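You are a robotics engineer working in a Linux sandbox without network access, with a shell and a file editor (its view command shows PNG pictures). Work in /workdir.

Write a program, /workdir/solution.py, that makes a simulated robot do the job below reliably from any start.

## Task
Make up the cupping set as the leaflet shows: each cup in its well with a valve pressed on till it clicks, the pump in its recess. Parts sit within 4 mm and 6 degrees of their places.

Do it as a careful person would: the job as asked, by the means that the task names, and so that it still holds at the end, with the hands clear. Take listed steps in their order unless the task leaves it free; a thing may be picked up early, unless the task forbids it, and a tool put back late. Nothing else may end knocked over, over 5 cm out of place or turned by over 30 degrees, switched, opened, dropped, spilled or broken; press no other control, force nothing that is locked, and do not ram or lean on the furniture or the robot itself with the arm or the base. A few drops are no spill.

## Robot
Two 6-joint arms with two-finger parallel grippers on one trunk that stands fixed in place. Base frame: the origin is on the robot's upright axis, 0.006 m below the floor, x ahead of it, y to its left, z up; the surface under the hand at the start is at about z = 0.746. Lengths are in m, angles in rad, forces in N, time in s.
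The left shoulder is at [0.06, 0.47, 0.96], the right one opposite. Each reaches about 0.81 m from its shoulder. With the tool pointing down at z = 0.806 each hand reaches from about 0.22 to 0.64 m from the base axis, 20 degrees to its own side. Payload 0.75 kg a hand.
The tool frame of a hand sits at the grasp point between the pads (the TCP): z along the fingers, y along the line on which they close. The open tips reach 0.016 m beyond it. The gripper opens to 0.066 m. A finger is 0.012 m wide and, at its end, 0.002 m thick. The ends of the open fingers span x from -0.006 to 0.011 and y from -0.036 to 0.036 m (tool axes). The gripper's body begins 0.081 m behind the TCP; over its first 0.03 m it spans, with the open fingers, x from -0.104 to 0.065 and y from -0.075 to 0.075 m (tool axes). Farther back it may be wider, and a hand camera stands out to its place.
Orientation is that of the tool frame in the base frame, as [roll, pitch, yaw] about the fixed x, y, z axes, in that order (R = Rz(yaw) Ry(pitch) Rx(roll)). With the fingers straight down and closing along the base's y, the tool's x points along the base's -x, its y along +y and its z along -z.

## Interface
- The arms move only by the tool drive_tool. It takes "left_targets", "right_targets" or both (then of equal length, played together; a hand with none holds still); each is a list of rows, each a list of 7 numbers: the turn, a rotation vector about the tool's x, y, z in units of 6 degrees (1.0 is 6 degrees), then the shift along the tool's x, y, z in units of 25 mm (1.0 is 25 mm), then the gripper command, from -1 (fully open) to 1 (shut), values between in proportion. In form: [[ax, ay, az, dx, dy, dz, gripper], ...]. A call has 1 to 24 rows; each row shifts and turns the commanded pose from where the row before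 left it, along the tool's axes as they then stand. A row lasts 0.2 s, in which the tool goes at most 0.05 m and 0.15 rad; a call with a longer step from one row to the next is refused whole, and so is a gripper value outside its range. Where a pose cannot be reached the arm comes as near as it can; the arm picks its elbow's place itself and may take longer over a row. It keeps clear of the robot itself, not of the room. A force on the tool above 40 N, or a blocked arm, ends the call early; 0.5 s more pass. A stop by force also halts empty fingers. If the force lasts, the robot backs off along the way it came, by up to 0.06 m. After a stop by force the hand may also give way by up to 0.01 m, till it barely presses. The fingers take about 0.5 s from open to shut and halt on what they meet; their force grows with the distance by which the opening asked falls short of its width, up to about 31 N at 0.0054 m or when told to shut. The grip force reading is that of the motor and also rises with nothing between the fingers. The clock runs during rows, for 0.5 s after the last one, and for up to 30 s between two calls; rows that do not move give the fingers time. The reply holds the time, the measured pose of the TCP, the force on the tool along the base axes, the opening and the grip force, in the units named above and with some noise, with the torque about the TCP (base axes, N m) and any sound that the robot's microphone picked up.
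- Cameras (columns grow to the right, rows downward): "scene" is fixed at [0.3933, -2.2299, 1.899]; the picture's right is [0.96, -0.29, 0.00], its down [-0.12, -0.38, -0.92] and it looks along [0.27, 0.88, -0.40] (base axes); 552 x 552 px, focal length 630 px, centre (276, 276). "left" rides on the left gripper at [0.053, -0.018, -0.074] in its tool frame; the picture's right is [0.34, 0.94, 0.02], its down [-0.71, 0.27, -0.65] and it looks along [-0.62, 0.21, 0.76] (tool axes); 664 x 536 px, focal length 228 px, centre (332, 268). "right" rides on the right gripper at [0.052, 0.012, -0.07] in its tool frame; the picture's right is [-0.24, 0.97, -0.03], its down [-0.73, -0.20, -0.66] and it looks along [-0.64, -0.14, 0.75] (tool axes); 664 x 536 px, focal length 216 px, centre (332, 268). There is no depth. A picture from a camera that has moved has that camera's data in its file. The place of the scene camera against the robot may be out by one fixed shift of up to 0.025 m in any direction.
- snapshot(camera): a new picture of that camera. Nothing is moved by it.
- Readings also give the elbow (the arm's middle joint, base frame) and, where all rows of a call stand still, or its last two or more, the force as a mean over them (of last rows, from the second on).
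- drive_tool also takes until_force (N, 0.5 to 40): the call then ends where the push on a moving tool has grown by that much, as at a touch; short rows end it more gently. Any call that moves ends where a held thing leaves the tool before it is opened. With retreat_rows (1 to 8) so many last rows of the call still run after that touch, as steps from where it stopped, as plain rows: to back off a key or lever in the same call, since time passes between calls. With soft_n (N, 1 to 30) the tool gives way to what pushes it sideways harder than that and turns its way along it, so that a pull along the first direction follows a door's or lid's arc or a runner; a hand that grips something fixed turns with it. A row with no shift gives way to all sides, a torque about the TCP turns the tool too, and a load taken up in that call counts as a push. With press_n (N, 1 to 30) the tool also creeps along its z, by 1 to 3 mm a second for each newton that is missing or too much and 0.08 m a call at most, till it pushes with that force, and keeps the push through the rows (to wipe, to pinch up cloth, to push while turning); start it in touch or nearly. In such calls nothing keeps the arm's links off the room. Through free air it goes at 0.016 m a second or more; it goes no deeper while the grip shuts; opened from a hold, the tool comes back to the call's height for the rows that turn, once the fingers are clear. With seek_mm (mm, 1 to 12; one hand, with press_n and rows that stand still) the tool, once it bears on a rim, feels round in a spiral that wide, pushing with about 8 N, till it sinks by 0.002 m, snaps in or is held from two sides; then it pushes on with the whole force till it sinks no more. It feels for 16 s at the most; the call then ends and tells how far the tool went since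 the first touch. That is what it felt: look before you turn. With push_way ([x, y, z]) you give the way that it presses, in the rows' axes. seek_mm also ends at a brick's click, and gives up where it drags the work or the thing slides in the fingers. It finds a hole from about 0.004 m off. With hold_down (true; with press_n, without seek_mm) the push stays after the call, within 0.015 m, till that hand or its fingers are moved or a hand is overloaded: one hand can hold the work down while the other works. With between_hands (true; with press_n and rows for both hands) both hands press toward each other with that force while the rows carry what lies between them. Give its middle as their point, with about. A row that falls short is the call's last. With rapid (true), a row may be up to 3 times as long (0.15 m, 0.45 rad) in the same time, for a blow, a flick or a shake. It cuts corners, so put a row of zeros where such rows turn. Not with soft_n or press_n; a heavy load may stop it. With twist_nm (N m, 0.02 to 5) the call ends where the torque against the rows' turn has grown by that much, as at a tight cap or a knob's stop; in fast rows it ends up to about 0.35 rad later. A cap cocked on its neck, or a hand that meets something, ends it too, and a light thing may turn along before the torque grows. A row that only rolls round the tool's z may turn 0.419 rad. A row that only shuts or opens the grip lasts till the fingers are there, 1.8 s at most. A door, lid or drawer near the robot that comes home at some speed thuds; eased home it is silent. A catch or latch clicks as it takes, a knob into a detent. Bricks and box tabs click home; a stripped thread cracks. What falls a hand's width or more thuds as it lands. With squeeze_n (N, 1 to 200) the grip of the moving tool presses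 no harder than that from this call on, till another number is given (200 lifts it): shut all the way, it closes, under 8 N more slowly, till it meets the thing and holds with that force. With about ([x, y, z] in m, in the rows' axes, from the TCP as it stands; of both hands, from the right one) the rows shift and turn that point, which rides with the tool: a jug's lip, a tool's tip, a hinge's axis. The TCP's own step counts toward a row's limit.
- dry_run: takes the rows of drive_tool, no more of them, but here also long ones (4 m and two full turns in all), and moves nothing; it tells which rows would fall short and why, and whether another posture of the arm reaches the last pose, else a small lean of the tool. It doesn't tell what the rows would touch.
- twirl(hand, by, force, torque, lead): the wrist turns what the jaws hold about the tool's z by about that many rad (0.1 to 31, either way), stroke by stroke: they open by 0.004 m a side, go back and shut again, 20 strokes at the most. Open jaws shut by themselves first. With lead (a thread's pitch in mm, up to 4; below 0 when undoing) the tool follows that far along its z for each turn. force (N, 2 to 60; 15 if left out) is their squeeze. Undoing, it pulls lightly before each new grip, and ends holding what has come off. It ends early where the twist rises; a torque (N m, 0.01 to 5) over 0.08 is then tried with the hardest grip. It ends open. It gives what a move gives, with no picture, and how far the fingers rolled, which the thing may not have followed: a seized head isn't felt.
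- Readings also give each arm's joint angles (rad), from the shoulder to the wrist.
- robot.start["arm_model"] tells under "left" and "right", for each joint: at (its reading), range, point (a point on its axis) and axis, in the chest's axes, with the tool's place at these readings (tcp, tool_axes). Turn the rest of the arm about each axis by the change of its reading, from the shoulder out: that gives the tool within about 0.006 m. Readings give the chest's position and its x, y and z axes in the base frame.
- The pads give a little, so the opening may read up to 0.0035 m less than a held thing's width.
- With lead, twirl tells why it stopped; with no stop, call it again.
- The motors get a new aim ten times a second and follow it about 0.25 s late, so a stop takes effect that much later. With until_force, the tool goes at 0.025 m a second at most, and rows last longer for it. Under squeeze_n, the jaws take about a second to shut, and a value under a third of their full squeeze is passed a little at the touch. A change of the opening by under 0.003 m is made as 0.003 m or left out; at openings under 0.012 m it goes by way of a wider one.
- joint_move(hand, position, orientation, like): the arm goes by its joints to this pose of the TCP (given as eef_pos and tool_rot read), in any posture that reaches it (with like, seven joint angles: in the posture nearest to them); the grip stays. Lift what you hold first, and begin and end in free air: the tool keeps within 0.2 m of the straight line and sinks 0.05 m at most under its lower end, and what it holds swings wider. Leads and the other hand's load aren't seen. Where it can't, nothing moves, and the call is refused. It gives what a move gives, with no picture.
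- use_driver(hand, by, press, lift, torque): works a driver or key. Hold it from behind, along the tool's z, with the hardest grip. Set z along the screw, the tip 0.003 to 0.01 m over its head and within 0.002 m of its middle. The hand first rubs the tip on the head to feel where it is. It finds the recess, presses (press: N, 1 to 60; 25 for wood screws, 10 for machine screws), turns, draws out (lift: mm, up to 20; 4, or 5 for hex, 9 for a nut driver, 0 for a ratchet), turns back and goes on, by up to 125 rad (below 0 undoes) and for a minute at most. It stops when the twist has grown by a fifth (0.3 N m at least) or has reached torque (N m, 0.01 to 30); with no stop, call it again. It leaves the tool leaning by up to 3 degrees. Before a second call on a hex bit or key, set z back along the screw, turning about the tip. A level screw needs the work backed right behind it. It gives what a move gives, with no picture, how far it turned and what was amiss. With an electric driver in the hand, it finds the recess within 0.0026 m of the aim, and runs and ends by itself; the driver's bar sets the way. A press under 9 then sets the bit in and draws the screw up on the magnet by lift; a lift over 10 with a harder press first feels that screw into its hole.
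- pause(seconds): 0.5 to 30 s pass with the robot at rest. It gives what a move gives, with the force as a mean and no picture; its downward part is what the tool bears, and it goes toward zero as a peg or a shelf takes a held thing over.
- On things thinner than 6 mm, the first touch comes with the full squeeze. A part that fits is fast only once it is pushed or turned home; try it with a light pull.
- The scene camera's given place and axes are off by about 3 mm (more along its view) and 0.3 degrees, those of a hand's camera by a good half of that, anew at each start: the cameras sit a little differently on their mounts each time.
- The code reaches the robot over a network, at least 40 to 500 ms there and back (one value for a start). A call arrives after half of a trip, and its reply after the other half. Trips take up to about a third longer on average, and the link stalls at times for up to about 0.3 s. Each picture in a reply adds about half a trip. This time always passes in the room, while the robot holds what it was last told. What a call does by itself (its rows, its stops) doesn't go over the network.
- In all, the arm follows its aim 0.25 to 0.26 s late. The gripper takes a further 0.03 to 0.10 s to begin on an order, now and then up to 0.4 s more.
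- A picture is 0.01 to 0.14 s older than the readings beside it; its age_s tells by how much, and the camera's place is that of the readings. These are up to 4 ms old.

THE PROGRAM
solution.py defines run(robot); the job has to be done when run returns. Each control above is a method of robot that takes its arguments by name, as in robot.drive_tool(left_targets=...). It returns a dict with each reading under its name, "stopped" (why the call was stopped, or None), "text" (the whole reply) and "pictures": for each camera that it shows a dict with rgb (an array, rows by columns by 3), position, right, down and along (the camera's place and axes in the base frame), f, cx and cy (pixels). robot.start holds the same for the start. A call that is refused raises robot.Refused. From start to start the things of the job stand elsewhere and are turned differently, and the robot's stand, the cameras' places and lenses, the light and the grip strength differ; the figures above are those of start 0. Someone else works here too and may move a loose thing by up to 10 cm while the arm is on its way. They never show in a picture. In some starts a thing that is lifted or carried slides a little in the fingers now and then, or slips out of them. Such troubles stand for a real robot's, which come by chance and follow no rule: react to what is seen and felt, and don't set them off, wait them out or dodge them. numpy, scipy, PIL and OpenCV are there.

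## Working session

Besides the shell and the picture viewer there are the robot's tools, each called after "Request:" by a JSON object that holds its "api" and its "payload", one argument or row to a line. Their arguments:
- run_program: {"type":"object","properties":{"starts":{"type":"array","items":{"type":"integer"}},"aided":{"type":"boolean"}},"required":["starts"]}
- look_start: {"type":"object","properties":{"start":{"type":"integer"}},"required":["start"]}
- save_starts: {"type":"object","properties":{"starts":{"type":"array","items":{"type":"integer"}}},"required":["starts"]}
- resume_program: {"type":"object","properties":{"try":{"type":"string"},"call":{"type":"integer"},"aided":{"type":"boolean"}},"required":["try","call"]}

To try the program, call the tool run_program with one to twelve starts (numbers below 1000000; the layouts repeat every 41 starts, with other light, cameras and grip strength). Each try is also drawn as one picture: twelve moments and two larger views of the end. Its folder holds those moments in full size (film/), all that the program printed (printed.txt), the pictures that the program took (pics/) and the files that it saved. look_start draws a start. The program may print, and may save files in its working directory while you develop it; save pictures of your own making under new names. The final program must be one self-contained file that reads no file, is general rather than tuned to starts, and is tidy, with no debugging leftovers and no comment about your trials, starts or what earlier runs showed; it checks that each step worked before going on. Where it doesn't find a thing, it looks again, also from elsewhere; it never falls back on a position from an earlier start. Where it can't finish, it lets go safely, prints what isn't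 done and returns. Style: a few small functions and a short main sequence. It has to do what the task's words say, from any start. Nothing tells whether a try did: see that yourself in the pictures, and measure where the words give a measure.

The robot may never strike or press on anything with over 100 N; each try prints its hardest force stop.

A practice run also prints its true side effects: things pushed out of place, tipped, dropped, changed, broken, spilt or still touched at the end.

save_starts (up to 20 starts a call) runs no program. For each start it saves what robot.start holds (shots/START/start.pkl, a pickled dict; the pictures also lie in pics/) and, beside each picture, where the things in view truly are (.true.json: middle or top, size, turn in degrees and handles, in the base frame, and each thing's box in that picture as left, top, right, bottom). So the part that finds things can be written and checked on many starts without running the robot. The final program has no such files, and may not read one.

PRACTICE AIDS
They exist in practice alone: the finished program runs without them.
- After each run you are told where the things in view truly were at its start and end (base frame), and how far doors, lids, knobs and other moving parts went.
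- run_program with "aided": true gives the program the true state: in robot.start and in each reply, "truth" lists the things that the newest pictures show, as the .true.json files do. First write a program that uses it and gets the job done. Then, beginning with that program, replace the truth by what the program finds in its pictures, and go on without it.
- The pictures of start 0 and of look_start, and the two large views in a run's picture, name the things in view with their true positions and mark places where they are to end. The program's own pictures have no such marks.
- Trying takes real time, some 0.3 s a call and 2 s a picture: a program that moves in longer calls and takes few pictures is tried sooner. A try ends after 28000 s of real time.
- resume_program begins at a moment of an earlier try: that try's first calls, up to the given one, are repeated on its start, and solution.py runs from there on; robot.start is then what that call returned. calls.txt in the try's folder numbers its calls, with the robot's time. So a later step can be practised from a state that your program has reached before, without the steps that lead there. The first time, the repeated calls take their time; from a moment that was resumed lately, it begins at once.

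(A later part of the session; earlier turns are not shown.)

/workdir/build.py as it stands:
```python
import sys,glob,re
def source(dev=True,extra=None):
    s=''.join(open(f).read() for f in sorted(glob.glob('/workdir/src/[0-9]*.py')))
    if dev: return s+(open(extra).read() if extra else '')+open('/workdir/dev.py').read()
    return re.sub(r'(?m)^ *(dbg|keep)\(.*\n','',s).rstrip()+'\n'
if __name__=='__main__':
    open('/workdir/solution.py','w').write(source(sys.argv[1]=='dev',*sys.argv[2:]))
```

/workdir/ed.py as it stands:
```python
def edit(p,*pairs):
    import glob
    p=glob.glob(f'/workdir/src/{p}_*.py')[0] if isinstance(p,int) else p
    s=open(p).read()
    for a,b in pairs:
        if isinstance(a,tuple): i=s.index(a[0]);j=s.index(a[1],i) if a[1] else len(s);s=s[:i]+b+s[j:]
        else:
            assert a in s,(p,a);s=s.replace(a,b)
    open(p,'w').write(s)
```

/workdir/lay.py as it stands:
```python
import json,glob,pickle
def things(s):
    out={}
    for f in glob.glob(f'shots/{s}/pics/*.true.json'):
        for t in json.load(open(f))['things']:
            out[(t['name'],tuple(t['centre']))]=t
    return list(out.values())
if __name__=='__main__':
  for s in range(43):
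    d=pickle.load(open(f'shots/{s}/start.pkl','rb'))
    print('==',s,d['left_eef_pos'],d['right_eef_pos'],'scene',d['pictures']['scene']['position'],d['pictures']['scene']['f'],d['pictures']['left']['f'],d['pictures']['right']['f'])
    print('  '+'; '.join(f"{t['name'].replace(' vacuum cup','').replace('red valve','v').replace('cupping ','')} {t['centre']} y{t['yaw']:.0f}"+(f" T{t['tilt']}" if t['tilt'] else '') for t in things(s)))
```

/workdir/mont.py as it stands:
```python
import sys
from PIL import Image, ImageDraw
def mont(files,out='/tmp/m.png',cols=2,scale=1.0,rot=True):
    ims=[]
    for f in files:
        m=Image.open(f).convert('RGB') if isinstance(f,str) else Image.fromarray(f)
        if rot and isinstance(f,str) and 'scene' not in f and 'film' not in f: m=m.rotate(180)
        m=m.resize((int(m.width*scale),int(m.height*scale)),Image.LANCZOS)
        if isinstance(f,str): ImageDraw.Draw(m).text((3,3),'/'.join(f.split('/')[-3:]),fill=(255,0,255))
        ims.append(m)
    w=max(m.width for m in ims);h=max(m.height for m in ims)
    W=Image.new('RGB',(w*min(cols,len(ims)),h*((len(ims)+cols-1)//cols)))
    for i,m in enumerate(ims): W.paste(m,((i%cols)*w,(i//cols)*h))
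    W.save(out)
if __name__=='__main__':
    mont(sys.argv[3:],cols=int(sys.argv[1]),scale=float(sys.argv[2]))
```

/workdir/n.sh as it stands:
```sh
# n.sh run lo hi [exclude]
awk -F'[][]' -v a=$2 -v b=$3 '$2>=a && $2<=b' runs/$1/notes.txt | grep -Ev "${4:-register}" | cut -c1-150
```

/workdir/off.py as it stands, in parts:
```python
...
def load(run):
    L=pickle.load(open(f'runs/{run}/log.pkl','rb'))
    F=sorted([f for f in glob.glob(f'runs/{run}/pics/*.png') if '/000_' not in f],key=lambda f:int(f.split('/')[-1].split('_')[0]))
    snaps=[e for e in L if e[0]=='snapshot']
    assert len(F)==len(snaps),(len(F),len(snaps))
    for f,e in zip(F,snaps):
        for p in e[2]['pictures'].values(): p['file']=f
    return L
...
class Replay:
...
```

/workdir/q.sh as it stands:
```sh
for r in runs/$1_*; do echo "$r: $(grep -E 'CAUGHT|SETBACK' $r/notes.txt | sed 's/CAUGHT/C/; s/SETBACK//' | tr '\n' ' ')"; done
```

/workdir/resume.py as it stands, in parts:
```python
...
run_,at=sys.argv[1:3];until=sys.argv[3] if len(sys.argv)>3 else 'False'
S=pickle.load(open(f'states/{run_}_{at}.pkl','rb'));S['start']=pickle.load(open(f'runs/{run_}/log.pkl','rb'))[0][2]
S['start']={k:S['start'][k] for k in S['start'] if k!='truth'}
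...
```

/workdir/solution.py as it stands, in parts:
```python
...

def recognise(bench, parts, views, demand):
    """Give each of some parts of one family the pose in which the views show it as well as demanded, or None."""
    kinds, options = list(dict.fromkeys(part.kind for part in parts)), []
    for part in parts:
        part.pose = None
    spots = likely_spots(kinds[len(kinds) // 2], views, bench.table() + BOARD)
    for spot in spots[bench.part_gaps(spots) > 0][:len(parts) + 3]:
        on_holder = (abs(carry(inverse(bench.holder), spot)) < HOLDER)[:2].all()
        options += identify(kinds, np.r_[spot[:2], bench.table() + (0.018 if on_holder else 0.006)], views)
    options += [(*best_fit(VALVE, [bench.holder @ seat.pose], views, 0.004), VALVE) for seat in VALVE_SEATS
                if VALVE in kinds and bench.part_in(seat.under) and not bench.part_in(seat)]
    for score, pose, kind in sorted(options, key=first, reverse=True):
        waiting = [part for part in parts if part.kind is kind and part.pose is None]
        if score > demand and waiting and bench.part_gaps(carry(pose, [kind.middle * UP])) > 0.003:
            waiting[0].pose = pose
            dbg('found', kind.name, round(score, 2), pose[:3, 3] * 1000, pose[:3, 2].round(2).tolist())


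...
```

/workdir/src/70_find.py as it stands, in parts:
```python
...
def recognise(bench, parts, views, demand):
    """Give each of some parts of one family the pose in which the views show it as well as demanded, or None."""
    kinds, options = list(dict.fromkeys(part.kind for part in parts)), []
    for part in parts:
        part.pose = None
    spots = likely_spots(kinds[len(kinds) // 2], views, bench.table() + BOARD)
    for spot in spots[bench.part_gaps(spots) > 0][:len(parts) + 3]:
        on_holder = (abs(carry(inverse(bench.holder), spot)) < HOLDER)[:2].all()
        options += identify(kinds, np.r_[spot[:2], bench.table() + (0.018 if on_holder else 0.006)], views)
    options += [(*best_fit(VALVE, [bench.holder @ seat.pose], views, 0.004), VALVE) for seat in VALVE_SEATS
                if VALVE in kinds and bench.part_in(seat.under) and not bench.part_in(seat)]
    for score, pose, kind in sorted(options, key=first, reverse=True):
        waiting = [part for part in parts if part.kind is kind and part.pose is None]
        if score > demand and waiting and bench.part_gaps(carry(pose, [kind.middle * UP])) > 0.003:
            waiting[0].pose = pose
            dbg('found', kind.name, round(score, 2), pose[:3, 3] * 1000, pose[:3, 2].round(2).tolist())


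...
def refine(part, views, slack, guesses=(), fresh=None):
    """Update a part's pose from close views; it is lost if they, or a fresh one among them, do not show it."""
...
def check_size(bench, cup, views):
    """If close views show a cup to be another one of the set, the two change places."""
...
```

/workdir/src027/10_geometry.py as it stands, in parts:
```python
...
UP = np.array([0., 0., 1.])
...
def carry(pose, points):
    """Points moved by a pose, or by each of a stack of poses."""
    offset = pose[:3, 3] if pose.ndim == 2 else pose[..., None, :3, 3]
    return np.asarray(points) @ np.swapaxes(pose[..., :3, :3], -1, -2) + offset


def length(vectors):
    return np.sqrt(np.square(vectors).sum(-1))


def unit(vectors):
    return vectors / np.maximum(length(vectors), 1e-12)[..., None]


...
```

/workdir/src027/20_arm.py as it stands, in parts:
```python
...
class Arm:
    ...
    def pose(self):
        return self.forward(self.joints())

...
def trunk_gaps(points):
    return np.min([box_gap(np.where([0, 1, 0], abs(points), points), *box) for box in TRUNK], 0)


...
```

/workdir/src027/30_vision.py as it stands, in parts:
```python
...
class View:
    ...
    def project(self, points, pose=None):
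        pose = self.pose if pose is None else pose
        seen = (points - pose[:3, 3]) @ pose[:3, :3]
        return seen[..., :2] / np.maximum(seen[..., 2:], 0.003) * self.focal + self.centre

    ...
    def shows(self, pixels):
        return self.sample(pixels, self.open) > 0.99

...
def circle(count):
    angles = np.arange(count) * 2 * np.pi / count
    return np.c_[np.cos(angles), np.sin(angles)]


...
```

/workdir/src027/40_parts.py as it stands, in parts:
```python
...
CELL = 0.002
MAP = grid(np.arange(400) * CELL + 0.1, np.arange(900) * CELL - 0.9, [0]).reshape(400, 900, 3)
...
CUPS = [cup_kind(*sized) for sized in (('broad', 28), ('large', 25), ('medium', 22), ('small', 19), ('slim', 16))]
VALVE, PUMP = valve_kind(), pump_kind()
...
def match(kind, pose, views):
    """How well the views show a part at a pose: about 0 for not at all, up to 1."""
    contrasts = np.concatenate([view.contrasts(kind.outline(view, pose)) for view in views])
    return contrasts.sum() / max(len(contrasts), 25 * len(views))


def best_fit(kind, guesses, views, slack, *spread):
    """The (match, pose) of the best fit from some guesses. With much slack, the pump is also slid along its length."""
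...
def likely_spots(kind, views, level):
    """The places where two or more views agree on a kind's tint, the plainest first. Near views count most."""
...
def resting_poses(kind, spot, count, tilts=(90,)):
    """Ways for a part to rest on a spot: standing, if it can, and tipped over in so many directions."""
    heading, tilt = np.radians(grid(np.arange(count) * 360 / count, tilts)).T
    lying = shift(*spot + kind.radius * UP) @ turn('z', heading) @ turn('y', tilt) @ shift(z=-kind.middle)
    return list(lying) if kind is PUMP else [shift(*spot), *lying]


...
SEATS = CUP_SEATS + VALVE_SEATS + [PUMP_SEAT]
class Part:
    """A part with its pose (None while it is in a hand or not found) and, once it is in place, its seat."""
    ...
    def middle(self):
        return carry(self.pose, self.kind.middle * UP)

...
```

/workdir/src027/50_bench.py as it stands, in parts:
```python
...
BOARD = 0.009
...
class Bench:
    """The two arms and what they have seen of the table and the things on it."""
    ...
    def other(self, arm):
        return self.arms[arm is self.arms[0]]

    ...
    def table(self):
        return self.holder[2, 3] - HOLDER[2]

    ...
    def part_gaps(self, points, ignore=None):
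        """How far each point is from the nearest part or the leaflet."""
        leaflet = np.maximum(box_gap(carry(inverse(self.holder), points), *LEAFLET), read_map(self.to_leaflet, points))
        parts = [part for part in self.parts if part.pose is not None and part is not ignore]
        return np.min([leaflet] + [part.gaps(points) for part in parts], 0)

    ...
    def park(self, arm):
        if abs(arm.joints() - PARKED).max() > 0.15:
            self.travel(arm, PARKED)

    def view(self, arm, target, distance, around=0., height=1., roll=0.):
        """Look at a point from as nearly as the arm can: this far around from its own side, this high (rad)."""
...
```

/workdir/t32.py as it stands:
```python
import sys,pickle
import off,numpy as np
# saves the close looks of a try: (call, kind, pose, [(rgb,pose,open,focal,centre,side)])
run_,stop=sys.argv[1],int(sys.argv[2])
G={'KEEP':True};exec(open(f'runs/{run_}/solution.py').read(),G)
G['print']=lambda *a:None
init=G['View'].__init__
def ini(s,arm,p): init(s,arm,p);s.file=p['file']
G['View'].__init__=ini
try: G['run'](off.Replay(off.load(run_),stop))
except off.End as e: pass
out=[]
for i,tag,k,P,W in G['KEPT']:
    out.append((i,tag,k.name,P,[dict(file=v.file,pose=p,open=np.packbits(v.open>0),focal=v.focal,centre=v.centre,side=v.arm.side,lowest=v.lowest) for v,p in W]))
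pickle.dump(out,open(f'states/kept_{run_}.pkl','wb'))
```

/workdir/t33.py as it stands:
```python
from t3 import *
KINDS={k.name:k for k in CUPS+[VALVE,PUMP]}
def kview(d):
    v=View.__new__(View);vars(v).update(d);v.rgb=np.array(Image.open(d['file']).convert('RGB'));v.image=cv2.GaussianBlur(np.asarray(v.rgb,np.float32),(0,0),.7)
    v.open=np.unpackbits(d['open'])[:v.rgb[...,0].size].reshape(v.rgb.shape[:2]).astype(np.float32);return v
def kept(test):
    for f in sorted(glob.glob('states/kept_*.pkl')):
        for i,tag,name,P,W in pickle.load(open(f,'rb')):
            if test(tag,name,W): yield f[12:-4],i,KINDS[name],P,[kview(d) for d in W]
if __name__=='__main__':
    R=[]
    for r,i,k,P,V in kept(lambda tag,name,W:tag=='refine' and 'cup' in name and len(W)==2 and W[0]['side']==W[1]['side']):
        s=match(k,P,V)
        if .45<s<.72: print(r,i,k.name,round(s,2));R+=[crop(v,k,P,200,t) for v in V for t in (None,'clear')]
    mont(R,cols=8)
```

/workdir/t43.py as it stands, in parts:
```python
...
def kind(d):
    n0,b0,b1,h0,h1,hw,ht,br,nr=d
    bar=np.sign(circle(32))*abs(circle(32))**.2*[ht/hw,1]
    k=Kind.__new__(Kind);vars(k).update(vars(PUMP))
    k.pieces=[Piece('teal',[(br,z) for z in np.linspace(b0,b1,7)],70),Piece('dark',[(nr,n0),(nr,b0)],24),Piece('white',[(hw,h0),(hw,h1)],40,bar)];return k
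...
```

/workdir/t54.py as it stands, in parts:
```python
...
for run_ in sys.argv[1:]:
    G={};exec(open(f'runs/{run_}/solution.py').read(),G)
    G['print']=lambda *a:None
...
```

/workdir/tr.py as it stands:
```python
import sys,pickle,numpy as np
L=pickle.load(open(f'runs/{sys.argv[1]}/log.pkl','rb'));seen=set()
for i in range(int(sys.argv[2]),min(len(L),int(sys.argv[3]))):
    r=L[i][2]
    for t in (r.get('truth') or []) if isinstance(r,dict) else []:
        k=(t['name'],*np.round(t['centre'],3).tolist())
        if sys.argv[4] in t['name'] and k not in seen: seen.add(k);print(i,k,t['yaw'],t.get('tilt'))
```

```bash
cd /workdir && bash q.sh 027; bash n.sh 027_start228 30 330 "register|route|held|sinks|lowered|above|CONFIRM|shut|at pick" | cut -c1-120 | head -40
```

```text
runs/027_start218: [438] C [531]  the pump is not where it was expected [588] C 
runs/027_start221: [109] C [316] C [323] C [419]  the valve is not where it was expected 
runs/027_start222: [513] C 
runs/027_start225: [236]  the broad cup slipped out of the fingers [273]  the broad cup is not where it was expected 
runs/027_start226: [191] C [350] C [507] C [512] C [517] C [522] C [527] C [532] C [537] C [542] C [547] C [552] C [553]  the valve on the large cup does not go in 
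runs/027_start228: [187]  what seemed the small cup is the medium cup [253]  no small cup is in sight [375]  the small cup is not where it was expected [449] C [710] C 
runs/027_start229: 
runs/027_start87: [164]  the small cup is not where it was expected [319] C [327] C [334] C [339] C [433] C [442] C [448] C 
[33] holder 12 12 [377.8 84.9 770.6] [([ 15.5, -2.6, 1.1, -13.7, -7.6, -38.6]), ([-27.3, -6. , 2.4, 73.2, -21. , -7.1])]
[39] found valve 0.99 [ 469.2 -216. 763.7] [0.57, 0.82, 0.11]
[39] found valve 0.99 [ 403.3 -295.2 766. ] [-0.35, -0.93, -0.09]
[39] found valve 0.95 [ 339.3 -290.4 753.9] [0.51, -0.85, 0.12]
[45] found pump 0.91 [ 506.3 -454.2 773.8] [0.12, 0.99, -0.02]
[45] found valve 1.0 [382.8 -79.8 750.6] [0.87, -0.48, 0.15]
[45] found valve 0.98 [ 469.2 -216. 763.4] [0.56, 0.82, 0.1]
[45] found valve 0.95 [ 340.3 -290.3 759. ] [0.47, -0.88, -0.09]
[45] found valve 0.92 [ 402.9 -295.3 767.5] [-0.33, -0.94, -0.11]
[45] found valve 0.87 [ 345.8 -369.8 755.7] [0.79, 0.61, -0.07]
[51] found large cup 0.95 [232.8 357.8 756.4] [0.01, -0.0, 1.0]
[51] found medium cup 0.89 [285.4 471.3 757.2] [-0.01, -0.02, 1.0]
[51] found broad cup 0.84 [321.1 399. 755.8] [0.01, -0.01, 1.0]
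[56] found large cup 0.92 [233. 358.1 757.1] [0.0, -0.01, 1.0]
[56] found broad cup 0.88 [320.6 398.9 756.7] [-0.0, -0.02, 1.0]
[56] found medium cup 0.84 [284.7 470.4 759.3] [0.01, -0.0, 1.0]
[61] found large cup 0.96 [234.2 357.8 758.5] [-0.01, -0.01, 1.0]
[61] found broad cup 0.88 [320.6 398.9 756.7] [-0.0, -0.02, 1.0]
[61] found medium cup 0.84 [284.7 470.4 759.3] [0.01, -0.0, 1.0]
[66] found large cup 0.96 [234.2 357.8 758.5] [-0.01, -0.01, 1.0]
[66] found broad cup 0.88 [320.6 398.9 756.7] [-0.0, -0.02, 1.0]
[66] found medium cup 0.84 [284.7 470.4 759.3] [0.01, -0.0, 1.0]
[75] found large cup 0.96 [234.2 357.8 758.5] [-0.01, -0.01, 1.0]
[75] found broad cup 0.88 [320.6 398.9 756.7] [-0.0, -0.02, 1.0]
[75] found medium cup 0.84 [284.7 470.4 759.3] [0.01, -0.0, 1.0]
[80] found large cup 0.96 [234.2 357.8 758.5] [-0.01, -0.01, 1.0]
[80] found broad cup 0.88 [320.6 398.9 756.7] [-0.0, -0.02, 1.0]
[86] found large cup 0.96 [234.2 357.8 758.5] [-0.01, -0.01, 1.0]
[86] found broad cup 0.88 [320.6 398.9 756.7] [-0.0, -0.02, 1.0]
[94] found large cup 0.96 [234.2 357.8 758.5] [-0.01, -0.01, 1.0]
[94] found broad cup 0.88 [320.6 398.9 756.7] [-0.0, -0.02, 1.0]
[102] found large cup 0.96 [234.2 357.8 758.5] [-0.01, -0.01, 1.0]
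[102] found broad cup 0.88 [320.6 398.9 756.5] [-0.0, -0.02, 1.0]
[108] found large cup 0.96 [234.2 357.8 758.5] [-0.01, -0.01, 1.0]
[108] found broad cup 0.88 [320.6 398.9 756.5] [-0.0, -0.02, 1.0]
[115] found slim cup 0.81 [195.1 435.2 756.2] [-0.06, 0.0, 1.0]
[121] refine slim cup 0.57 0.4 [-0.8 0.3 1.1] [0.02, -0.04, 1.0] | true [3, 1, 0] T0
[121] PLAN the slim cup 0.91 left relay 0.032 tilts [-42, -42] [200.6 436.3 790.1] [475.4 249.7 781.2]
[125] refine slim cup 0.64 0.84 [-0.2 -0.5 4.1] [-0.02, 0.02, 1.0] | true [2, 2, 5] T0
[137] set down [-0.5 1. 5.1] [-5.1 4.1 6.5]
```

```bash
cd /workdir && bash n.sh 027_start228 137 420 "register|route|held|sinks|lowered|above|CONFIRM|shut|at pick" | cut -c1-120 | head -40; cat > t58.py <<'EOF'
import sys,pickle
import off,numpy as np
# saves every recognise() call of a try
run_,stop=sys.argv[1],int(sys.argv[2])
G={};exec(open(f'runs/{run_}/solution.py').read(),G)
G['print']=lambda *a:None
init=G['View'].__init__
def ini(s,arm,p): init(s,arm,p);s.file=p['file']
G['View'].__init__=ini
rec=G['recognise'];out=[]
def recognise(b,parts,views,demand):
    out.append(dict(i=len(G['LOG'])-1,holder=b.holder,maps=[m.astype(np.float16) for m in(b.room,b.inland,b.to_leaflet)],poses=[p.pose for p in b.parts],seats=[p.seat and G['SEATS'].index(p.seat) for p in b.parts],parts=[b.parts.index(p) for p in parts],demand=demand,
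      views=[dict(file=v.file,pose=v.pose,open=np.packbits(v.open>0),focal=v.focal,centre=v.centre,side=v.arm.side,lowest=v.lowest) for v in views]))
    rec(b,parts,views,demand)
G['recognise']=recognise
try: G['run'](off.Replay(off.load(run_),stop))
except off.End as e: pass
pickle.dump(out,open(f'states/rec_{run_}.pkl','wb'));print(run_,len(out))
EOF
timeout 570 python3 t58.py 027_start228 400
```

```text
[137] set down [-0.5 1. 5.1] [-5.1 4.1 6.5]
[145] refine slim cup 0.58 0.56 [-1.3 4. -7.3] [0.0, -0.01, 1.0] | true [4, 5, -1] T0
[145] PLAN the slim cup 0.15 left final 0.032 tilts [21, 21] [473.2 259.5 783.8] [447.4 -30.3 794. ]
[148] refine slim cup 0.62 0.71 [-0.1 0.3 0. ] [0.0, -0.01, 1.0] | true [4, 5, -1] T0
[176] refine slim cup 0.66 0.57 [ 0.4 2. -0.7] [-0.01, -0.03, 1.0] | true [8, 5, 1] T0
[183] found small cup 0.75 [285.9 469.6 757. ] [-0.01, 0.01, 1.0]
[187] refine small cup 0.69 0.59 [-1.4 -4. 5.7] [-0.01, 0.1, 1.0] | true [33, 195, 5] T0
[187] SETBACK what seemed the small cup is the medium cup
[253] SETBACK no small cup is in sight
[262] refine medium cup 0.89 0.92 [ 0.6 0.6 -5. ] [0.02, 0.0, 1.0] | true [2, 2, -1] T0
[262] PLAN the medium cup 0.24 left final 0.044 tilts [-14, -14] [289.7 469.7 790.8] [425.8 76.2 792. ]
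[264] refine medium cup 0.86 0.84 [-0.8 -0.2 0.1] [0.02, 0.0, 1.0] | true [2, 2, -1] T0
[294] refine medium cup 0.81 0.76 [0.9 0.6 0.6] [-0.01, -0.03, 1.0] | true [7, 4, 2] T0
[300] refine large cup 0.91 0.97 [-1. 0.2 -1.6] [0.01, -0.0, 1.0] | true [2, 2, 0] T0
[300] PLAN the large cup 0.3 left final 0.05 tilts [-21, -21] [238. 354.9 790.7] [409.3 134.2 791.4]
[302] refine large cup 0.9 0.92 [-0.5 -0.1 -0.3] [0.01, -0.0, 1.0] | true [2, 2, 0] T0
[325] refine large cup 0.76 0.66 [ 0.1 0.7 -0.9] [-0.01, -0.04, 1.0] | true [7, 5, 1] T0
[332] refine broad cup 0.85 0.82 [ 0.3 -0.5 -1.1] [0.02, -0.0, 1.0] | true [2, 2, -2] T0
[332] PLAN the broad cup 0.08 left final 0.056 tilts [0, 0] [325.2 397.5 790.9] [392.6 203.8 793.1]
[334] refine broad cup 0.82 0.82 [-1.1 -0.1 -0.9] [0.03, 0.0, 1.0] | true [2, 2, -3] T0
[358] refine broad cup 0.71 0.64 [ 2.9 0.6 -1.4] [-0.01, -0.04, 1.0] | true [7, 3, 0] T0
[369] found small cup 0.7 [259.1 209.9 786. ] [-0.13, 0.86, -0.49]
[375] refine small cup 0.45 0.33 [-0.7 2.6 1.3] [-0.1, 0.79, -0.61] | true [3, 10, -21] T26
[375] SETBACK the small cup is not where it was expected
[386] found small cup 0.83 [254. 243. 759.1] [0.11, -0.42, 0.9]
[392] refine small cup 0.83 0.81 [-0.3 -0.3 -0.5] [0.11, -0.43, 0.89] | true [5, 1, -2] T26
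[392] PLAN the small cup 0.03 left final 0.038 tilts [-13, 14] [258.2 225.1 790. ] [435.9 19.2 793.8]
[395] refine small cup 0.84 0.87 [0.1 0.2 0. ] [0.11, -0.43, 0.9] | true [5, 1, -2] T26
[419] refine small cup 0.69 0.54 [ 2.5 -0.1 -0.4] [-0.04, -0.01, 1.0] | true [9, 4, 1] T0
027_start228 29
```

```bash
cd /workdir && python3 tr.py 027_start228 0 420 small; cat > t59.py <<'EOF'
from t33 import *
import sys
def bench_of(r):
    b=Bench.__new__(Bench);b.holder=r['holder'];b.room,b.inland,b.to_leaflet=[m.astype(float) for m in r['maps']]
    b.parts=[Part(k) for k in CUPS+[VALVE]*5+[PUMP]]
    for p,P,s in zip(b.parts,r['poses'],r['seats']): p.pose=P;p.seat=None if s is None else SEATS[s]
    return b,[b.parts[i] for i in r['parts']],list(map(kview,r['views']))
if __name__=='__main__':
    R=pickle.load(open('states/rec_027_start228.pkl','rb'))
    for r in R:
        if r['i'] in(51,66,108):
            b,parts,V=bench_of(r);S=likely_spots(CUPS[2],V,b.table()+BOARD);print(r['i'],(S[:14,:2]*1000).round().astype(int).tolist())
    r=[r for r in R if r['i']==66][0];b,parts,V=bench_of(r)
    ims=[]
    for v in V:
        im=v.rgb.copy()
        for p in([.253,.276,.789],[.194,.435,.789]): cv2.circle(im,tuple(v.project(np.array(p)).astype(int).tolist()),30,(255,0,0),1)
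        ims.append(cv2.resize(im,(498,402),interpolation=cv2.INTER_AREA))
    mont(ims[:6],cols=3)
EOF
python3 t59.py
```

```text
0 ('small vacuum cup', 0.251, 0.274, 0.789) -76.0 0
307 ('small vacuum cup', 0.253, 0.228, 0.789) -104.0 24
308 ('small vacuum cup', 0.252, 0.228, 0.789) -103.0 26
398 ('small vacuum cup', 0.256, 0.229, 0.789) -105.0 24
399 ('small vacuum cup', 0.257, 0.23, 0.835) -105.0 24
400 ('small vacuum cup', 0.323, 0.141, 0.849) -82.0 5
401 ('small vacuum cup', 0.392, 0.061, 0.905) -76.0 2
402 ('small vacuum cup', 0.424, 0.02, 0.846) -76.0 2
403 ('small vacuum cup', 0.424, 0.02, 0.827) -76.0 2
409 ('small vacuum cup', 0.426, 0.018, 0.807) -76.0 3
412 ('small vacuum cup', 0.427, 0.018, 0.805) -75.0 3
413 ('small vacuum cup', 0.427, 0.018, 0.796) -77.0 3
414 ('small vacuum cup', 0.426, 0.017, 0.789) -76.0 3
415 ('small vacuum cup', 0.427, 0.016, 0.788) -74.0 0
51 [[132, 436], [322, 398], [234, 356], [286, 472], [534, 338]]
66 [[142, 434], [320, 398], [142, 480], [144, 312], [142, 356], [234, 356], [284, 470], [142, 258], [100, 306], [100, 110], [148, 76], [256, 272], [698, 190], [546, 338]]
108 [[100, -274], [322, 398], [146, 432], [144, 312], [100, 78], [144, 356], [154, 216], [234, 356], [110, 114], [134, -64], [124, -116], [160, 530], [120, -26], [286, 470]]
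```

View /tmp/m.png

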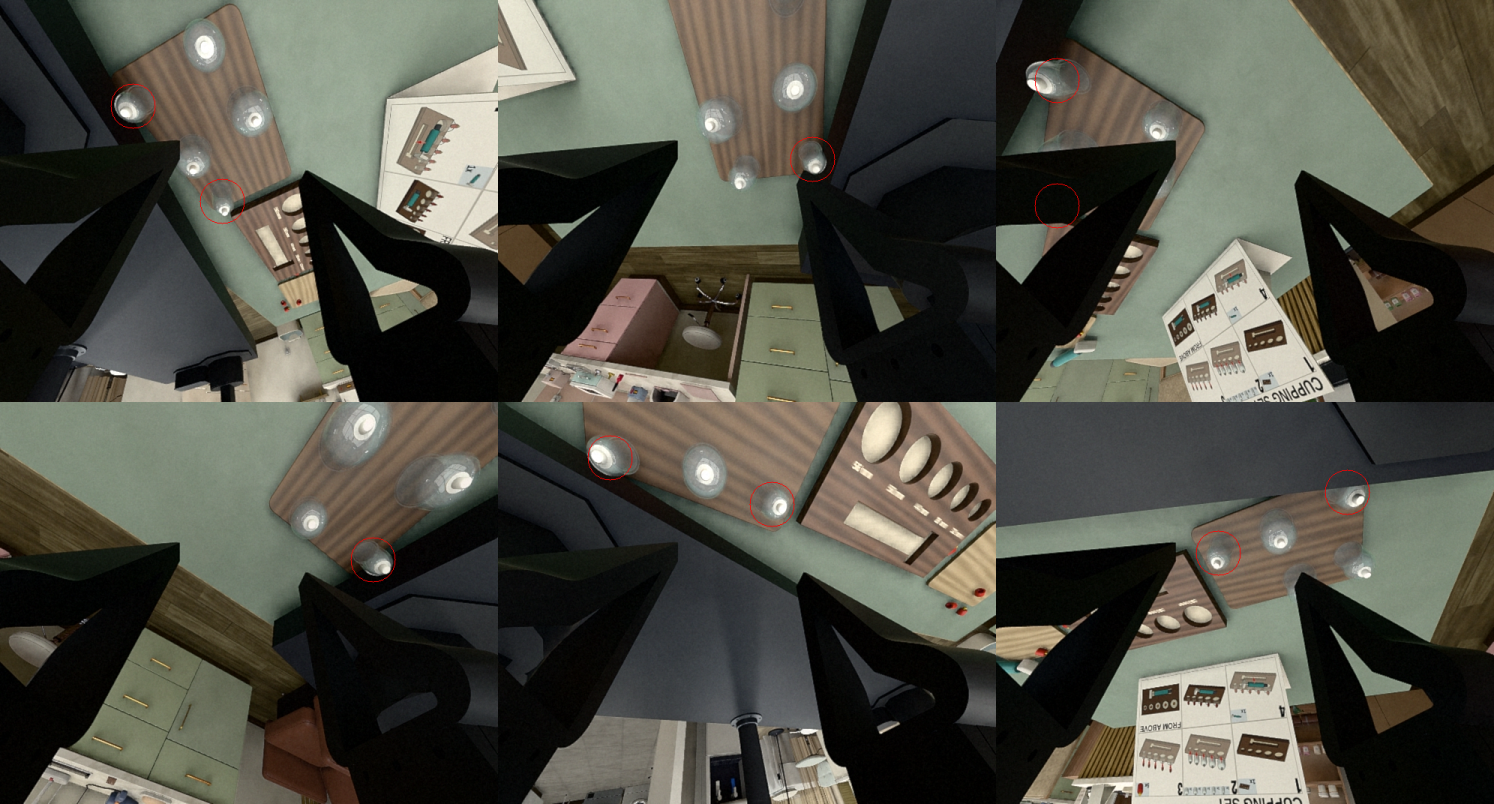

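```bash
cd /workdir && python3 - <<'EOF' > /tmp/jobs.txt
import glob,re
for r in sorted(glob.glob('runs/02[34567]_*/notes.txt')):
    n=max(map(int,re.findall(r'\[(\d+)\] found',open(r).read())));name=r[5:-10]
    if name!='027_start228': print(name,n+1)
EOF
wc -l /tmp/jobs.txt; (cat /tmp/jobs.txt | xargs -P2 -L1 python3 t58.py > /tmp/rec.txt 2>&1 &) ; bash n.sh 027_start226 480 600 "route|lowered|CAUGHT|cup \[" | cut -c1-130 | head -44
```

```text
39 /tmp/jobs.txt
[483] refine valve 0.55 0.57 [19.6 -1.1 -2.2] [-0.84, 0.54, -0.02] | true [-10, -1, -2] T90
[483] PLAN the valve on the large cup 0.95 left final 0.017 tilts [48, -42] [371.6 233.2 750.5] [442.7 445.2 811.9]
[486] refine valve 0.58 0.59 [-0.2 -0.2 -0.2] [-0.86, 0.49, -0.14] | true [-11, -2, -4] T90
[490] at pick [ 0.8 -1. 1.9] [-8.9 8. 16.1]
[492] shut 0.0159 0.017 33.2
[501] register left 0.86 [ 1.3 -0.1 0.1]
[501] register right 0.9 [ 0.9 1.3 -0.6]
[501] held [(0.64), (0.48)] 0.51 0.67 [-2.3 -0.7 8.2] [ 4. -0.9 -0.2] TURNED | true [-2, -5, 7] T179
[505] register left 0.84 [ 1.4 -0.2 0.5]
[505] register right 0.89 [ 0.6 1.3 -0.4]
[505] held [(0.59), (0.48)] 0.63 0.64 [0.2 0.3 0.2] [-0.4 0.3 -0. ] | true [-2, -4, 7] T177
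[506] above [ 1.1 0.4 17.1] [-0.06, 0.76, 1.36, -0.0, 1.68, 0.02]
[507] sinks 15.2 23.3
[510] register left 0.82 [ 1.2 -0.1 0.6]
[510] register right 0.89 [ 0.6 1.2 -0.3]
[510] held [(0.6), (0.52)] 0.64 0.65 [-0.1 0.1 1.3] [-0.5 0.1 -0. ] | true [-1, -4, 7] T178
[511] above [ 2.2 0.1 17.1] [-0.06, 0.76, 1.36, 0.0, 1.67, 0.01]
[512] sinks 14.7 22.8
[515] register left 0.83 [ 1.3 -0.1 0.6]
[515] register right 0.89 [ 0.7 1.1 -0.4]
[515] held [(0.59), (0.53)] 0.65 0.65 [-0.2 -0.2 2.5] [ 0.1 0.7 -0. ] | true [-1, -5, 6] T180
[516] above [ 2.9 0.7 16.5] [-0.06, 0.77, 1.35, 0.0, 1.66, 0.01]
[517] sinks 16.2 26.8
[520] register left 0.83 [ 1.2 -0.3 0.5]
[520] register right 0.88 [ 0.6 1.1 -0.4]
[520] held [(0.62), (0.45)] 0.65 0.66 [0.4 0.1 1. ] [-0.4 1.9 -0. ] | true [-1, -5, 7] T179
[521] above [ 1.2 -0.4 17.3] [-0.06, 0.78, 1.35, 0.0, 1.67, 0.02]
[522] sinks 16.9 28.6
[525] register left 0.82 [ 1.1 -0.4 0.5]
[525] register right 0.88 [ 0.6 1.1 -0.4]
[525] held [(0.61), (0.45)] 0.64 0.67 [ 0. -0.1 0.4] [-1.2 0. -0. ] | true [-1, -5, 7] T179
[526] above [ 2.8 0. 17.7] [-0.06, 0.77, 1.35, -0.0, 1.67, 0.02]
[527] sinks 16.1 33.2
[530] register left 0.84 [1.3 0. 0.5]
[530] register right 0.88 [ 0.6 1.1 -0.4]
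[530] held [(0.63), (0.49)] 0.66 0.69 [-0.8 -0.2 0.6] [ 0. 1.4 -0. ] | true [-2, -5, 6] T180
[531] above [ 0.5 1. 16.9] [-0.06, 0.78, 1.34, -0.0, 1.68, 0.02]
[532] sinks 16.5 31.0
[535] register left 0.83 [ 1. -0.3 0.4]
[535] register right 0.88 [ 0.5 1.1 -0.3]
[535] held [(0.64), (0.49)] 0.66 0.66 [0.2 0.2 0.6] [-1.6 0.8 -0. ] | true [-1, -4, 7] T179
[536] above [ 1.3 -1.4 17.1] [-0.06, 0.78, 1.34, -0.0, 1.67, 0.02]
[537] sinks 16.8 31.1
[540] register left 0.82 [ 1.2 -0.1 0.3]
```

```bash
cd /workdir && bash n.sh 027_start226 440 483 "route" | cut -c1-130; python3 tr.py 027_start226 455 495 "red valve" | awk '$6+0<0.79'; timeout 550 python3 t32.py 027_start226 506; cat t44.py; python3 t44.py 027_start226 483 502 refine
```

```text
[442] refine pump 0.9 0.91 [ 0.9 0. -0.3] [0.54, -0.84, 0.0] | true [-7, -5, -2] T0
[442] CONFIRM the pump [323.8 0.5]
[442] PLAN the pump 1.09 left relay 0.03 tilts [24, 24] [599.7 108.7 768.2] [444.1 75.1 759.9]
[444] refine pump 0.9 0.92 [-0.2 -0.3 -0.2] [0.54, -0.84, 0.0] | true [-7, -6, -2] T0
[448] at pick [ 0.6 -0.3 -1.8] [ 0. -0.7 0.8]
[449] shut 0.029 0.03 22.5
[453] set down [-0.3 0.8 1.5] [-1.3 1.3 1. ]
[460] refine valve 0.93 0.91 [ 0.1 -0.7 1.6] [-0.98, -0.22, 0.02] | true [-4, -7, -3] T90
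[460] PLAN the valve on the large cup 3.49 left relay 0.023 tilts [-10, 0] [554.6 238.1 749.9] [376.1 223.9 753. ]
[464] refine valve 0.94 0.95 [-0.5 0.1 -0.4] [-0.98, -0.22, -0.0] | true [-4, -6, -3] T90
[468] at pick [ 1.4 1.6 -0.6] [ 2.1 0.4 12.7]
[470] shut 0.0213 0.023 33.1
[475] set down [ 0.1 -0.1 0.7] [-2.6 1. 1.6]
[483] refine valve 0.55 0.57 [19.6 -1.1 -2.2] [-0.84, 0.54, -0.02] | true [-10, -1, -2] T90
[483] PLAN the valve on the large cup 0.95 left final 0.017 tilts [48, -42] [371.6 233.2 750.5] [442.7 445.2 811.9]
455 ('red valve', 0.625, -0.084, 0.743) 151.0 90
455 ('red valve', 0.557, 0.25, 0.743) 102.0 90
470 ('red valve', 0.558, 0.249, 0.744) 106.0 91
471 ('red valve', 0.556, 0.249, 0.787) 104.0 90
473 ('red valve', 0.377, 0.224, 0.788) -122.0 89
474 ('red valve', 0.379, 0.223, 0.76) -123.0 89
475 ('red valve', 0.379, 0.223, 0.745) -123.0 89
476 ('red valve', 0.385, 0.232, 0.743) 61.0 90
492 ('red valve', 0.384, 0.23, 0.743) 61.0 90
from t33 import *
import sys
R=[]
for i,tag,name,P,W in pickle.load(open(f'states/kept_{sys.argv[1]}.pkl','rb')):
    if int(sys.argv[2])<=i<=int(sys.argv[3]) and tag in sys.argv[4]:
        for v in map(kview,W):
            im=crop(v,KINDS[name],P,300,pad=1.1);cv2.putText(im,f'{i} {v.side}',(3,14),0,.5,(255,0,0),1);R.append(im)
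mont(R,cols=4)
```

View /tmp/m.png

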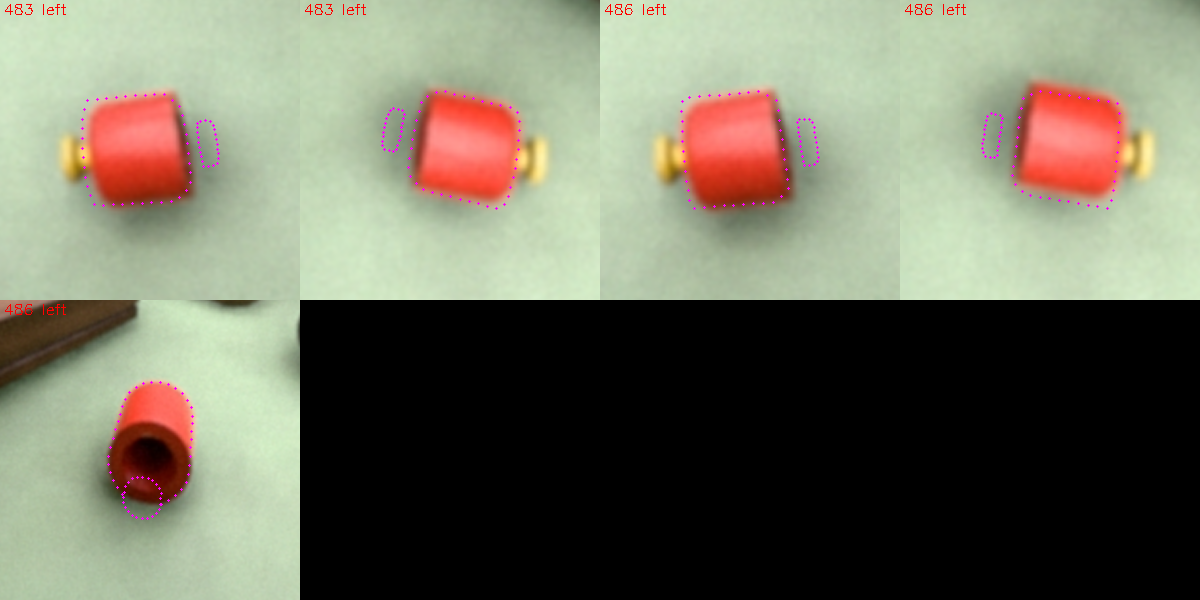

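```bash
cd /workdir && cat > e_.py <<'EOF'
from ed import edit
edit(70,('''def offset(kind, pose, goal):''','''def study(bench, part, arm):
    """Measure a part in two close views. A valve may have rolled and turned, so every way for it to rest is tried."""
    bench.park(bench.other(arm))
    distance = 0.15 + 0.5 * part.kind.height
    views = [bench.view(arm, part.middle(), distance, around, 1.1, -around) for around in (-1, 1)]
    for slack in (0.008, 0.005):
        spot = np.r_[part.middle()[:2], carry(part.pose, part.kind.skin)[:, 2].min()]
        refine(part, views, slack, resting_poses(VALVE, spot, 10) if part.kind is VALVE else ())
    if part.kind in CUPS:
        check_size(bench, part, views)
    return views


def offset(kind, pose, goal):'''))
edit(80,(('''    bench.park(bench.other(looker))
''','''    if not seat.under and sits_in'''),'''    views = study(bench, part, looker)
'''))
EOF
python3 e_.py; cat > t60.py <<'EOF'
from t33 import *
import time
t=time.time();n=0
for r,i,k,P,V in kept(lambda tag,name,W:tag=='refine' and len(W)==2 and W[0]['side']==W[1]['side']):
    p=Part(k);p.pose=P;s0=match(k,P,V)
    if s0<.5: continue
    spot=np.r_[p.middle()[:2],carry(P,k.skin)[:,2].min()];n+=1
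    s,Q=best_fit(k,[P,*(resting_poses(VALVE,spot,10) if k is VALVE else ())],V,.005)
    a=np.degrees(np.arccos(np.clip(P[:3,2]@Q[:3,2],-1,1)));d=length(carry(P,k.middle*UP)-carry(Q,k.middle*UP))*1000
    if a>8 or d>3 or s<s0-.05: print(r,i,k.name,round(s0,2),round(s,2),round(a),round(d,1))
print(n,time.time()-t)
EOF
timeout 570 python3 t60.py; wc -l /tmp/rec.txt
```

```text
026_start212 467 valve 0.66 0.94 36 8.3
027_start226 483 valve 0.55 0.92 175 0.3
336 58.2397084236145
7 /tmp/rec.txt
```

```bash
cd /workdir && cat > t61.py <<'EOF'
from t59 import *
def spots2(kind, views, level, mode):
    points = MAP + (level + (0.032 if kind in CUPS else kind.radius - 0.003)) * UP
    size, total, weights, count = np.sqrt(kind.radius * kind.middle) / CELL, 0, 1, 0
    for view in views:
        pixels, to_eye = view.project(points), view.pose[:3, 3] - points
        shown = view.shows(pixels) & (unit(to_eye)[..., 2] > 0.4)
        if 't' in mode: shown &= FREE
        if not shown.any(): continue
        tint, weight = view.tint(pixels, kind.pieces[0].tint), shown * (0.3 / length(to_eye)) ** 2
        rich = shown * np.tanh(np.maximum(tint - np.percentile(tint[shown], 70), 0) / (80 if kind in CUPS else 150))
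        if 'g' in mode and kind in CUPS:
            light=view.tint(pixels,'light');rich=rich*np.clip(4*light/np.percentile(light[shown],70)-1.8,0,1)
        total += weight * (cv2.GaussianBlur(rich, (0, 0), 0.5 * size) - cv2.GaussianBlur(rich, (0, 0), 2 * size))
        weights, count = weights + weight, count + shown
    strength = cv2.GaussianBlur(total / weights * (count > 1), (0, 0), 0.3 * size)
    peaks = (strength == ndimage.maximum_filter(strength, int(1.5 * size))) & (strength > 0.02)
    o=np.argsort(-strength[peaks]);return points[peaks][o],strength[peaks][o]
FREE=trunk_gaps(MAP+.78*UP)>-.01
if __name__=='__main__':
  for f in sorted(glob.glob('states/rec_*.pkl'))[int(sys.argv[1])::2]:
    run_=f[11:-4];L=pickle.load(open(f'runs/{run_}/log.pkl','rb'));R=pickle.load(open(f,'rb'))
    for r in R:
        if r['parts'][0]>4 or len(r['views'])>8: continue
        T={t['name']:np.array(t['centre']) for e in L[:r['i']+1] if isinstance(e[2],dict) for t in e[2].get('truth') or []}
        off_=r['holder'][:3,3]-T['cupping holder'];b,parts,V=bench_of(r)
        for p in parts: p.pose=None
        out=[]
        for mode in('','t','tg'):
            S,s=spots2(CUPS[2],V,b.table()+BOARD,mode);ok=b.part_gaps(S)>0;S,s=S[ok],s[ok];ranks=[];true=np.zeros(len(S),bool)
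            for p in parts:
                d=length((S-T[p.kind.name.replace(' ',' vacuum ')]-off_)[:,:2]);j=d.argmin() if len(d) else 0
                ranks.append((j,s[j]) if len(d) and d[j]<.022 else (99,0));true|=d<.022
            out.append(f"worst {max(ranks)[0]:2d} n{sum(x[1]>.04 and x[0]<len(parts)+3 for x in ranks)} min {min(x[1] for x in ranks):.2f} false {max(s[~true],default=0):.2f}")
        print(run_,r['i'],len(V),len(parts),' | '.join(out),flush=True)
EOF
sleep 570; wc -l /tmp/rec.txt
```

```text
26 /tmp/rec.txt
```

```bash
sleep 575; wc -l /tmp/rec.txt
```

```text
39 /tmp/rec.txt
```

```bash
for i in $(seq 57); do pgrep -f t58.py >/dev/null || break; sleep 10; done; wc -l /tmp/rec.txt
```

```text
39 /tmp/rec.txt
```

```bash
cd /workdir && (timeout 570 python3 t61.py 0 > /tmp/s0.txt 2>&1 & timeout 570 python3 t61.py 1 > /tmp/s1.txt 2>&1; wait); cat /tmp/s0.txt /tmp/s1.txt | sort | sed 's/_start/_/; s/worst //g; s/min //g; s/false //g' | awk '{ if ($6!="n"$4 || $16!="n"$4 || $7<0.1 || $17<0.1 || $18>$17) print; else k++ } END {print k, "fine"}'
```

```text
023_15 111 2 1  2 n1 0.10 0.19 |  1 n1 0.11 0.14 |  1 n1 0.11 0.14
023_15 46 2 5  7 n4 0.03 0.27 |  5 n4 0.03 0.18 |  5 n4 0.03 0.18
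023_15 52 4 5  8 n4 0.12 0.28 |  5 n5 0.13 0.18 |  5 n5 0.13 0.18
023_15 57 6 5  9 n3 0.12 0.28 |  7 n5 0.13 0.21 |  5 n5 0.13 0.21
023_15 62 8 5  9 n3 0.13 0.28 |  7 n5 0.13 0.23 |  5 n5 0.13 0.23
023_18 46 2 5  5 n5 0.11 0.14 |  5 n5 0.11 0.13 |  5 n5 0.10 0.13
023_26 40 2 5 99 n4 0.00 0.09 | 99 n4 0.00 0.09 | 99 n4 0.00 0.09
024_109 198 2 1 99 n0 0.00 0.12 | 99 n0 0.00 0.13 | 99 n0 0.00 0.13
024_109 280 2 1  0 n1 0.07 0.02 |  0 n1 0.07 0.00 |  0 n1 0.07 0.00
024_109 284 4 1  4 n0 0.10 0.12 |  2 n1 0.09 0.12 |  2 n1 0.09 0.12
024_109 41 2 5 99 n3 0.00 0.22 | 99 n3 0.00 0.23 | 99 n3 0.00 0.23
024_109 47 4 5  8 n4 0.08 0.30 |  7 n5 0.08 0.21 |  7 n5 0.08 0.21
024_109 53 6 5 11 n3 0.07 0.30 |  8 n4 0.07 0.20 |  8 n4 0.07 0.20
024_109 59 8 5 15 n3 0.07 0.30 | 12 n4 0.07 0.19 | 12 n4 0.07 0.19
024_146 106 6 1  1 n1 0.24 0.25 |  0 n1 0.35 0.32 |  2 n1 0.11 0.20
024_146 112 8 1  4 n0 0.17 0.24 |  0 n1 0.35 0.28 |  2 n1 0.16 0.18
024_146 46 2 5 99 n4 0.00 0.28 | 99 n4 0.00 0.28 | 99 n4 0.00 0.28
024_146 51 4 5 99 n4 0.00 0.30 | 99 n4 0.00 0.30 | 99 n4 0.00 0.30
024_146 56 6 5  8 n4 0.20 0.28 |  5 n5 0.30 0.31 |  5 n5 0.21 0.32
024_146 61 8 5  8 n4 0.22 0.29 |  5 n5 0.29 0.31 |  5 n5 0.22 0.32
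024_146 90 2 1 99 n0 0.00 0.32 | 99 n0 0.00 0.39 | 99 n0 0.00 0.39
024_146 99 4 1  1 n1 0.24 0.34 |  1 n1 0.35 0.43 |  2 n1 0.11 0.27
024_36 47 2 5  4 n5 0.09 0.00 |  4 n5 0.09 0.00 |  4 n5 0.09 0.00
024_40 52 2 5 99 n4 0.00 0.00 | 99 n4 0.00 0.00 | 99 n4 0.00 0.00
024_40 58 4 5  4 n5 0.06 0.03 |  4 n5 0.06 0.03 |  4 n5 0.06 0.03
025_202 40 2 5  4 n5 0.10 0.05 |  4 n5 0.10 0.05 |  4 n5 0.09 0.04
025_203 47 2 5  4 n5 0.18 0.17 |  4 n5 0.18 0.17 |  5 n5 0.17 0.18
025_204 40 2 5 99 n4 0.00 0.20 | 99 n4 0.00 0.20 | 99 n4 0.00 0.20
025_207 40 2 5  7 n5 0.18 0.31 |  5 n5 0.20 0.31 |  5 n5 0.19 0.31
026_211 52 2 5 99 n4 0.00 0.12 | 99 n4 0.00 0.12 | 99 n4 0.00 0.05
026_213 53 2 5  4 n4 0.03 0.00 |  4 n4 0.03 0.00 |  4 n4 0.03 0.00
026_214 107 2 1  0 n1 0.08 0.03 |  0 n1 0.08 0.03 |  0 n1 0.08 0.03
027_218 47 2 5  6 n5 0.04 0.12 |  6 n5 0.04 0.12 |  5 n5 0.04 0.12
027_221 41 2 5 99 n3 0.00 0.00 | 99 n3 0.00 0.00 | 99 n3 0.00 0.00
027_222 42 2 5 99 n4 0.00 0.10 | 99 n4 0.00 0.10 | 99 n4 0.00 0.10
027_222 48 4 5  6 n5 0.08 0.18 |  6 n5 0.08 0.18 |  5 n5 0.07 0.18
027_225 46 2 5  7 n5 0.12 0.22 |  4 n5 0.20 0.17 |  5 n5 0.16 0.18
027_228 115 2 1 99 n0 0.00 0.30 |  1 n1 0.13 0.21 |  1 n1 0.12 0.21
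027_228 183 2 1 99 n0 0.00 0.29 | 99 n0 0.00 0.22 | 99 n0 0.00 0.22
027_228 197 2 1 99 n0 0.00 0.25 | 99 n0 0.00 0.20 | 99 n0 0.00 0.00
027_228 203 4 1  4 n0 0.15 0.31 |  1 n1 0.17 0.20 |  0 n1 0.17 0.07
027_228 209 6 1  6 n0 0.15 0.38 |  0 n1 0.17 0.15 |  0 n1 0.16 0.07
027_228 214 8 1  6 n0 0.15 0.38 |  0 n1 0.17 0.15 |  0 n1 0.16 0.08
027_228 364 2 1 99 n0 0.00 0.23 | 99 n0 0.00 0.03 | 99 n0 0.00 0.02
027_228 51 2 5 99 n3 0.00 0.28 | 99 n4 0.00 0.09 | 99 n4 0.00 0.09
027_228 56 4 5 99 n3 0.00 0.28 | 99 n4 0.00 0.09 | 99 n4 0.00 0.10
027_228 61 6 5 99 n3 0.00 0.30 |  4 n5 0.15 0.15 |  4 n5 0.15 0.09
027_228 66 8 5 99 n3 0.00 0.31 |  5 n5 0.15 0.17 |  4 n5 0.16 0.10
44 fine
```

```bash
cd /workdir && cat > e_.py <<'EOF'
from ed import edit
edit(40,('''    size, total, weights, count = np.sqrt(kind.radius * kind.middle) / CELL, 0, 1, 0
''','''    size, total, weights, count = np.sqrt(kind.radius * kind.middle) / CELL, 0, 1, 0
    off_trunk = trunk_gaps(points) > -0.01
'''),
('''        shown = view.shows(pixels) & (unit(to_eye)[..., 2] > 0.4)
''','''        shown = view.shows(pixels) & (unit(to_eye)[..., 2] > 0.4) & off_trunk
'''))
edit(70,('[:len(parts) + 3]','[:len(parts) + len(views) + 2]'))
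EOF
python3 e_.py; cat > t62.py <<'EOF'
from t59 import *
import time
for f in sorted(glob.glob('states/rec_*.pkl'))[int(sys.argv[1])::2]:
    run_=f[11:-4];L=pickle.load(open(f'runs/{run_}/log.pkl','rb'));R=pickle.load(open(f,'rb'));done=set()
    for r in R:
        key=(r['views'][0]['file'],r['parts'][0])
        if key in done: continue
        b,parts,V=bench_of(r);t=time.time();recognise(b,parts,V,r['demand']);t=time.time()-t
        T=[t for e in L[max(0,r['i']-3*len(V)-4):r['i']+1] if isinstance(e[2],dict) for t in e[2].get('truth') or []]
        err=[round(1000*min([length(carry(p.pose,p.kind.height/2*UP)-t['centre']) for t in T if p.kind.name.split()[0] in t['name'] and 'board' not in t['name']]+[9])) if p.pose is not None else None for p in parts]
        last=not any((q['views'][0]['file'],q['parts'][0])==key and q['i']>r['i'] for q in R)
        if None not in err: done.add(key)
        if (None not in err or last) and (None in err or max(err)>15 or not last or len(V)>4): print(run_,r['i'],parts[0].kind.name,'views',len(V),err,'earlier than before'*(not last),round(t),flush=True)
EOF
(timeout 1700 python3 t62.py 0 > /tmp/s0.txt 2>&1 & timeout 1700 python3 t62.py 1 > /tmp/s1.txt 2>&1; wait); cat /tmp/s0.txt /tmp/s1.txt | sort
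```

```text
023_start14 47 valve views 6 [6, 6, 7, 7, 8]  2
023_start15 52 broad cup views 4 [6, 6, 7, 5, 7] earlier than before 6
023_start30 48 valve views 6 [3, 2, 3, 4, 3]  2
024_start109 47 broad cup views 4 [4, 5, 5, 6, 4] earlier than before 8
024_start146 118 slim cup views 10 [3]  7
024_start146 56 broad cup views 6 [3, 3, 2, 4, 3] earlier than before 17
024_start40 46 valve views 6 [7, 6, 7, 6, 6]  2
024_start62 56 valve views 4 [16, 6, 5, 7, 7]  2
025_start206 46 valve views 6 [5, 4, 4, 4, 4]  1
026_start211 46 valve views 6 [10, 9, 9, 10, 10]  1
026_start213 47 valve views 6 [3, 3, 2, 2, 4]  2
026_start214 47 valve views 6 [3, 5, 2, 4, 3]  2
027_start222 54 broad cup views 6 [9, 9, 9, 9, 10]  15
027_start226 56 valve views 4 [6, 8, 9, 9, 16]  2
027_start228 183 small cup views 2 [199]  1
027_start228 203 small cup views 4 [4] earlier than before 4
027_start228 369 small cup views 4 [21]  3
027_start228 61 broad cup views 6 [3, 4, 4, 5, 2] earlier than before 18
```

```bash
cd /workdir && python3 build.py dev && cp -r src src028 && python3 -m py_compile solution.py
```

```text
(no output)
```

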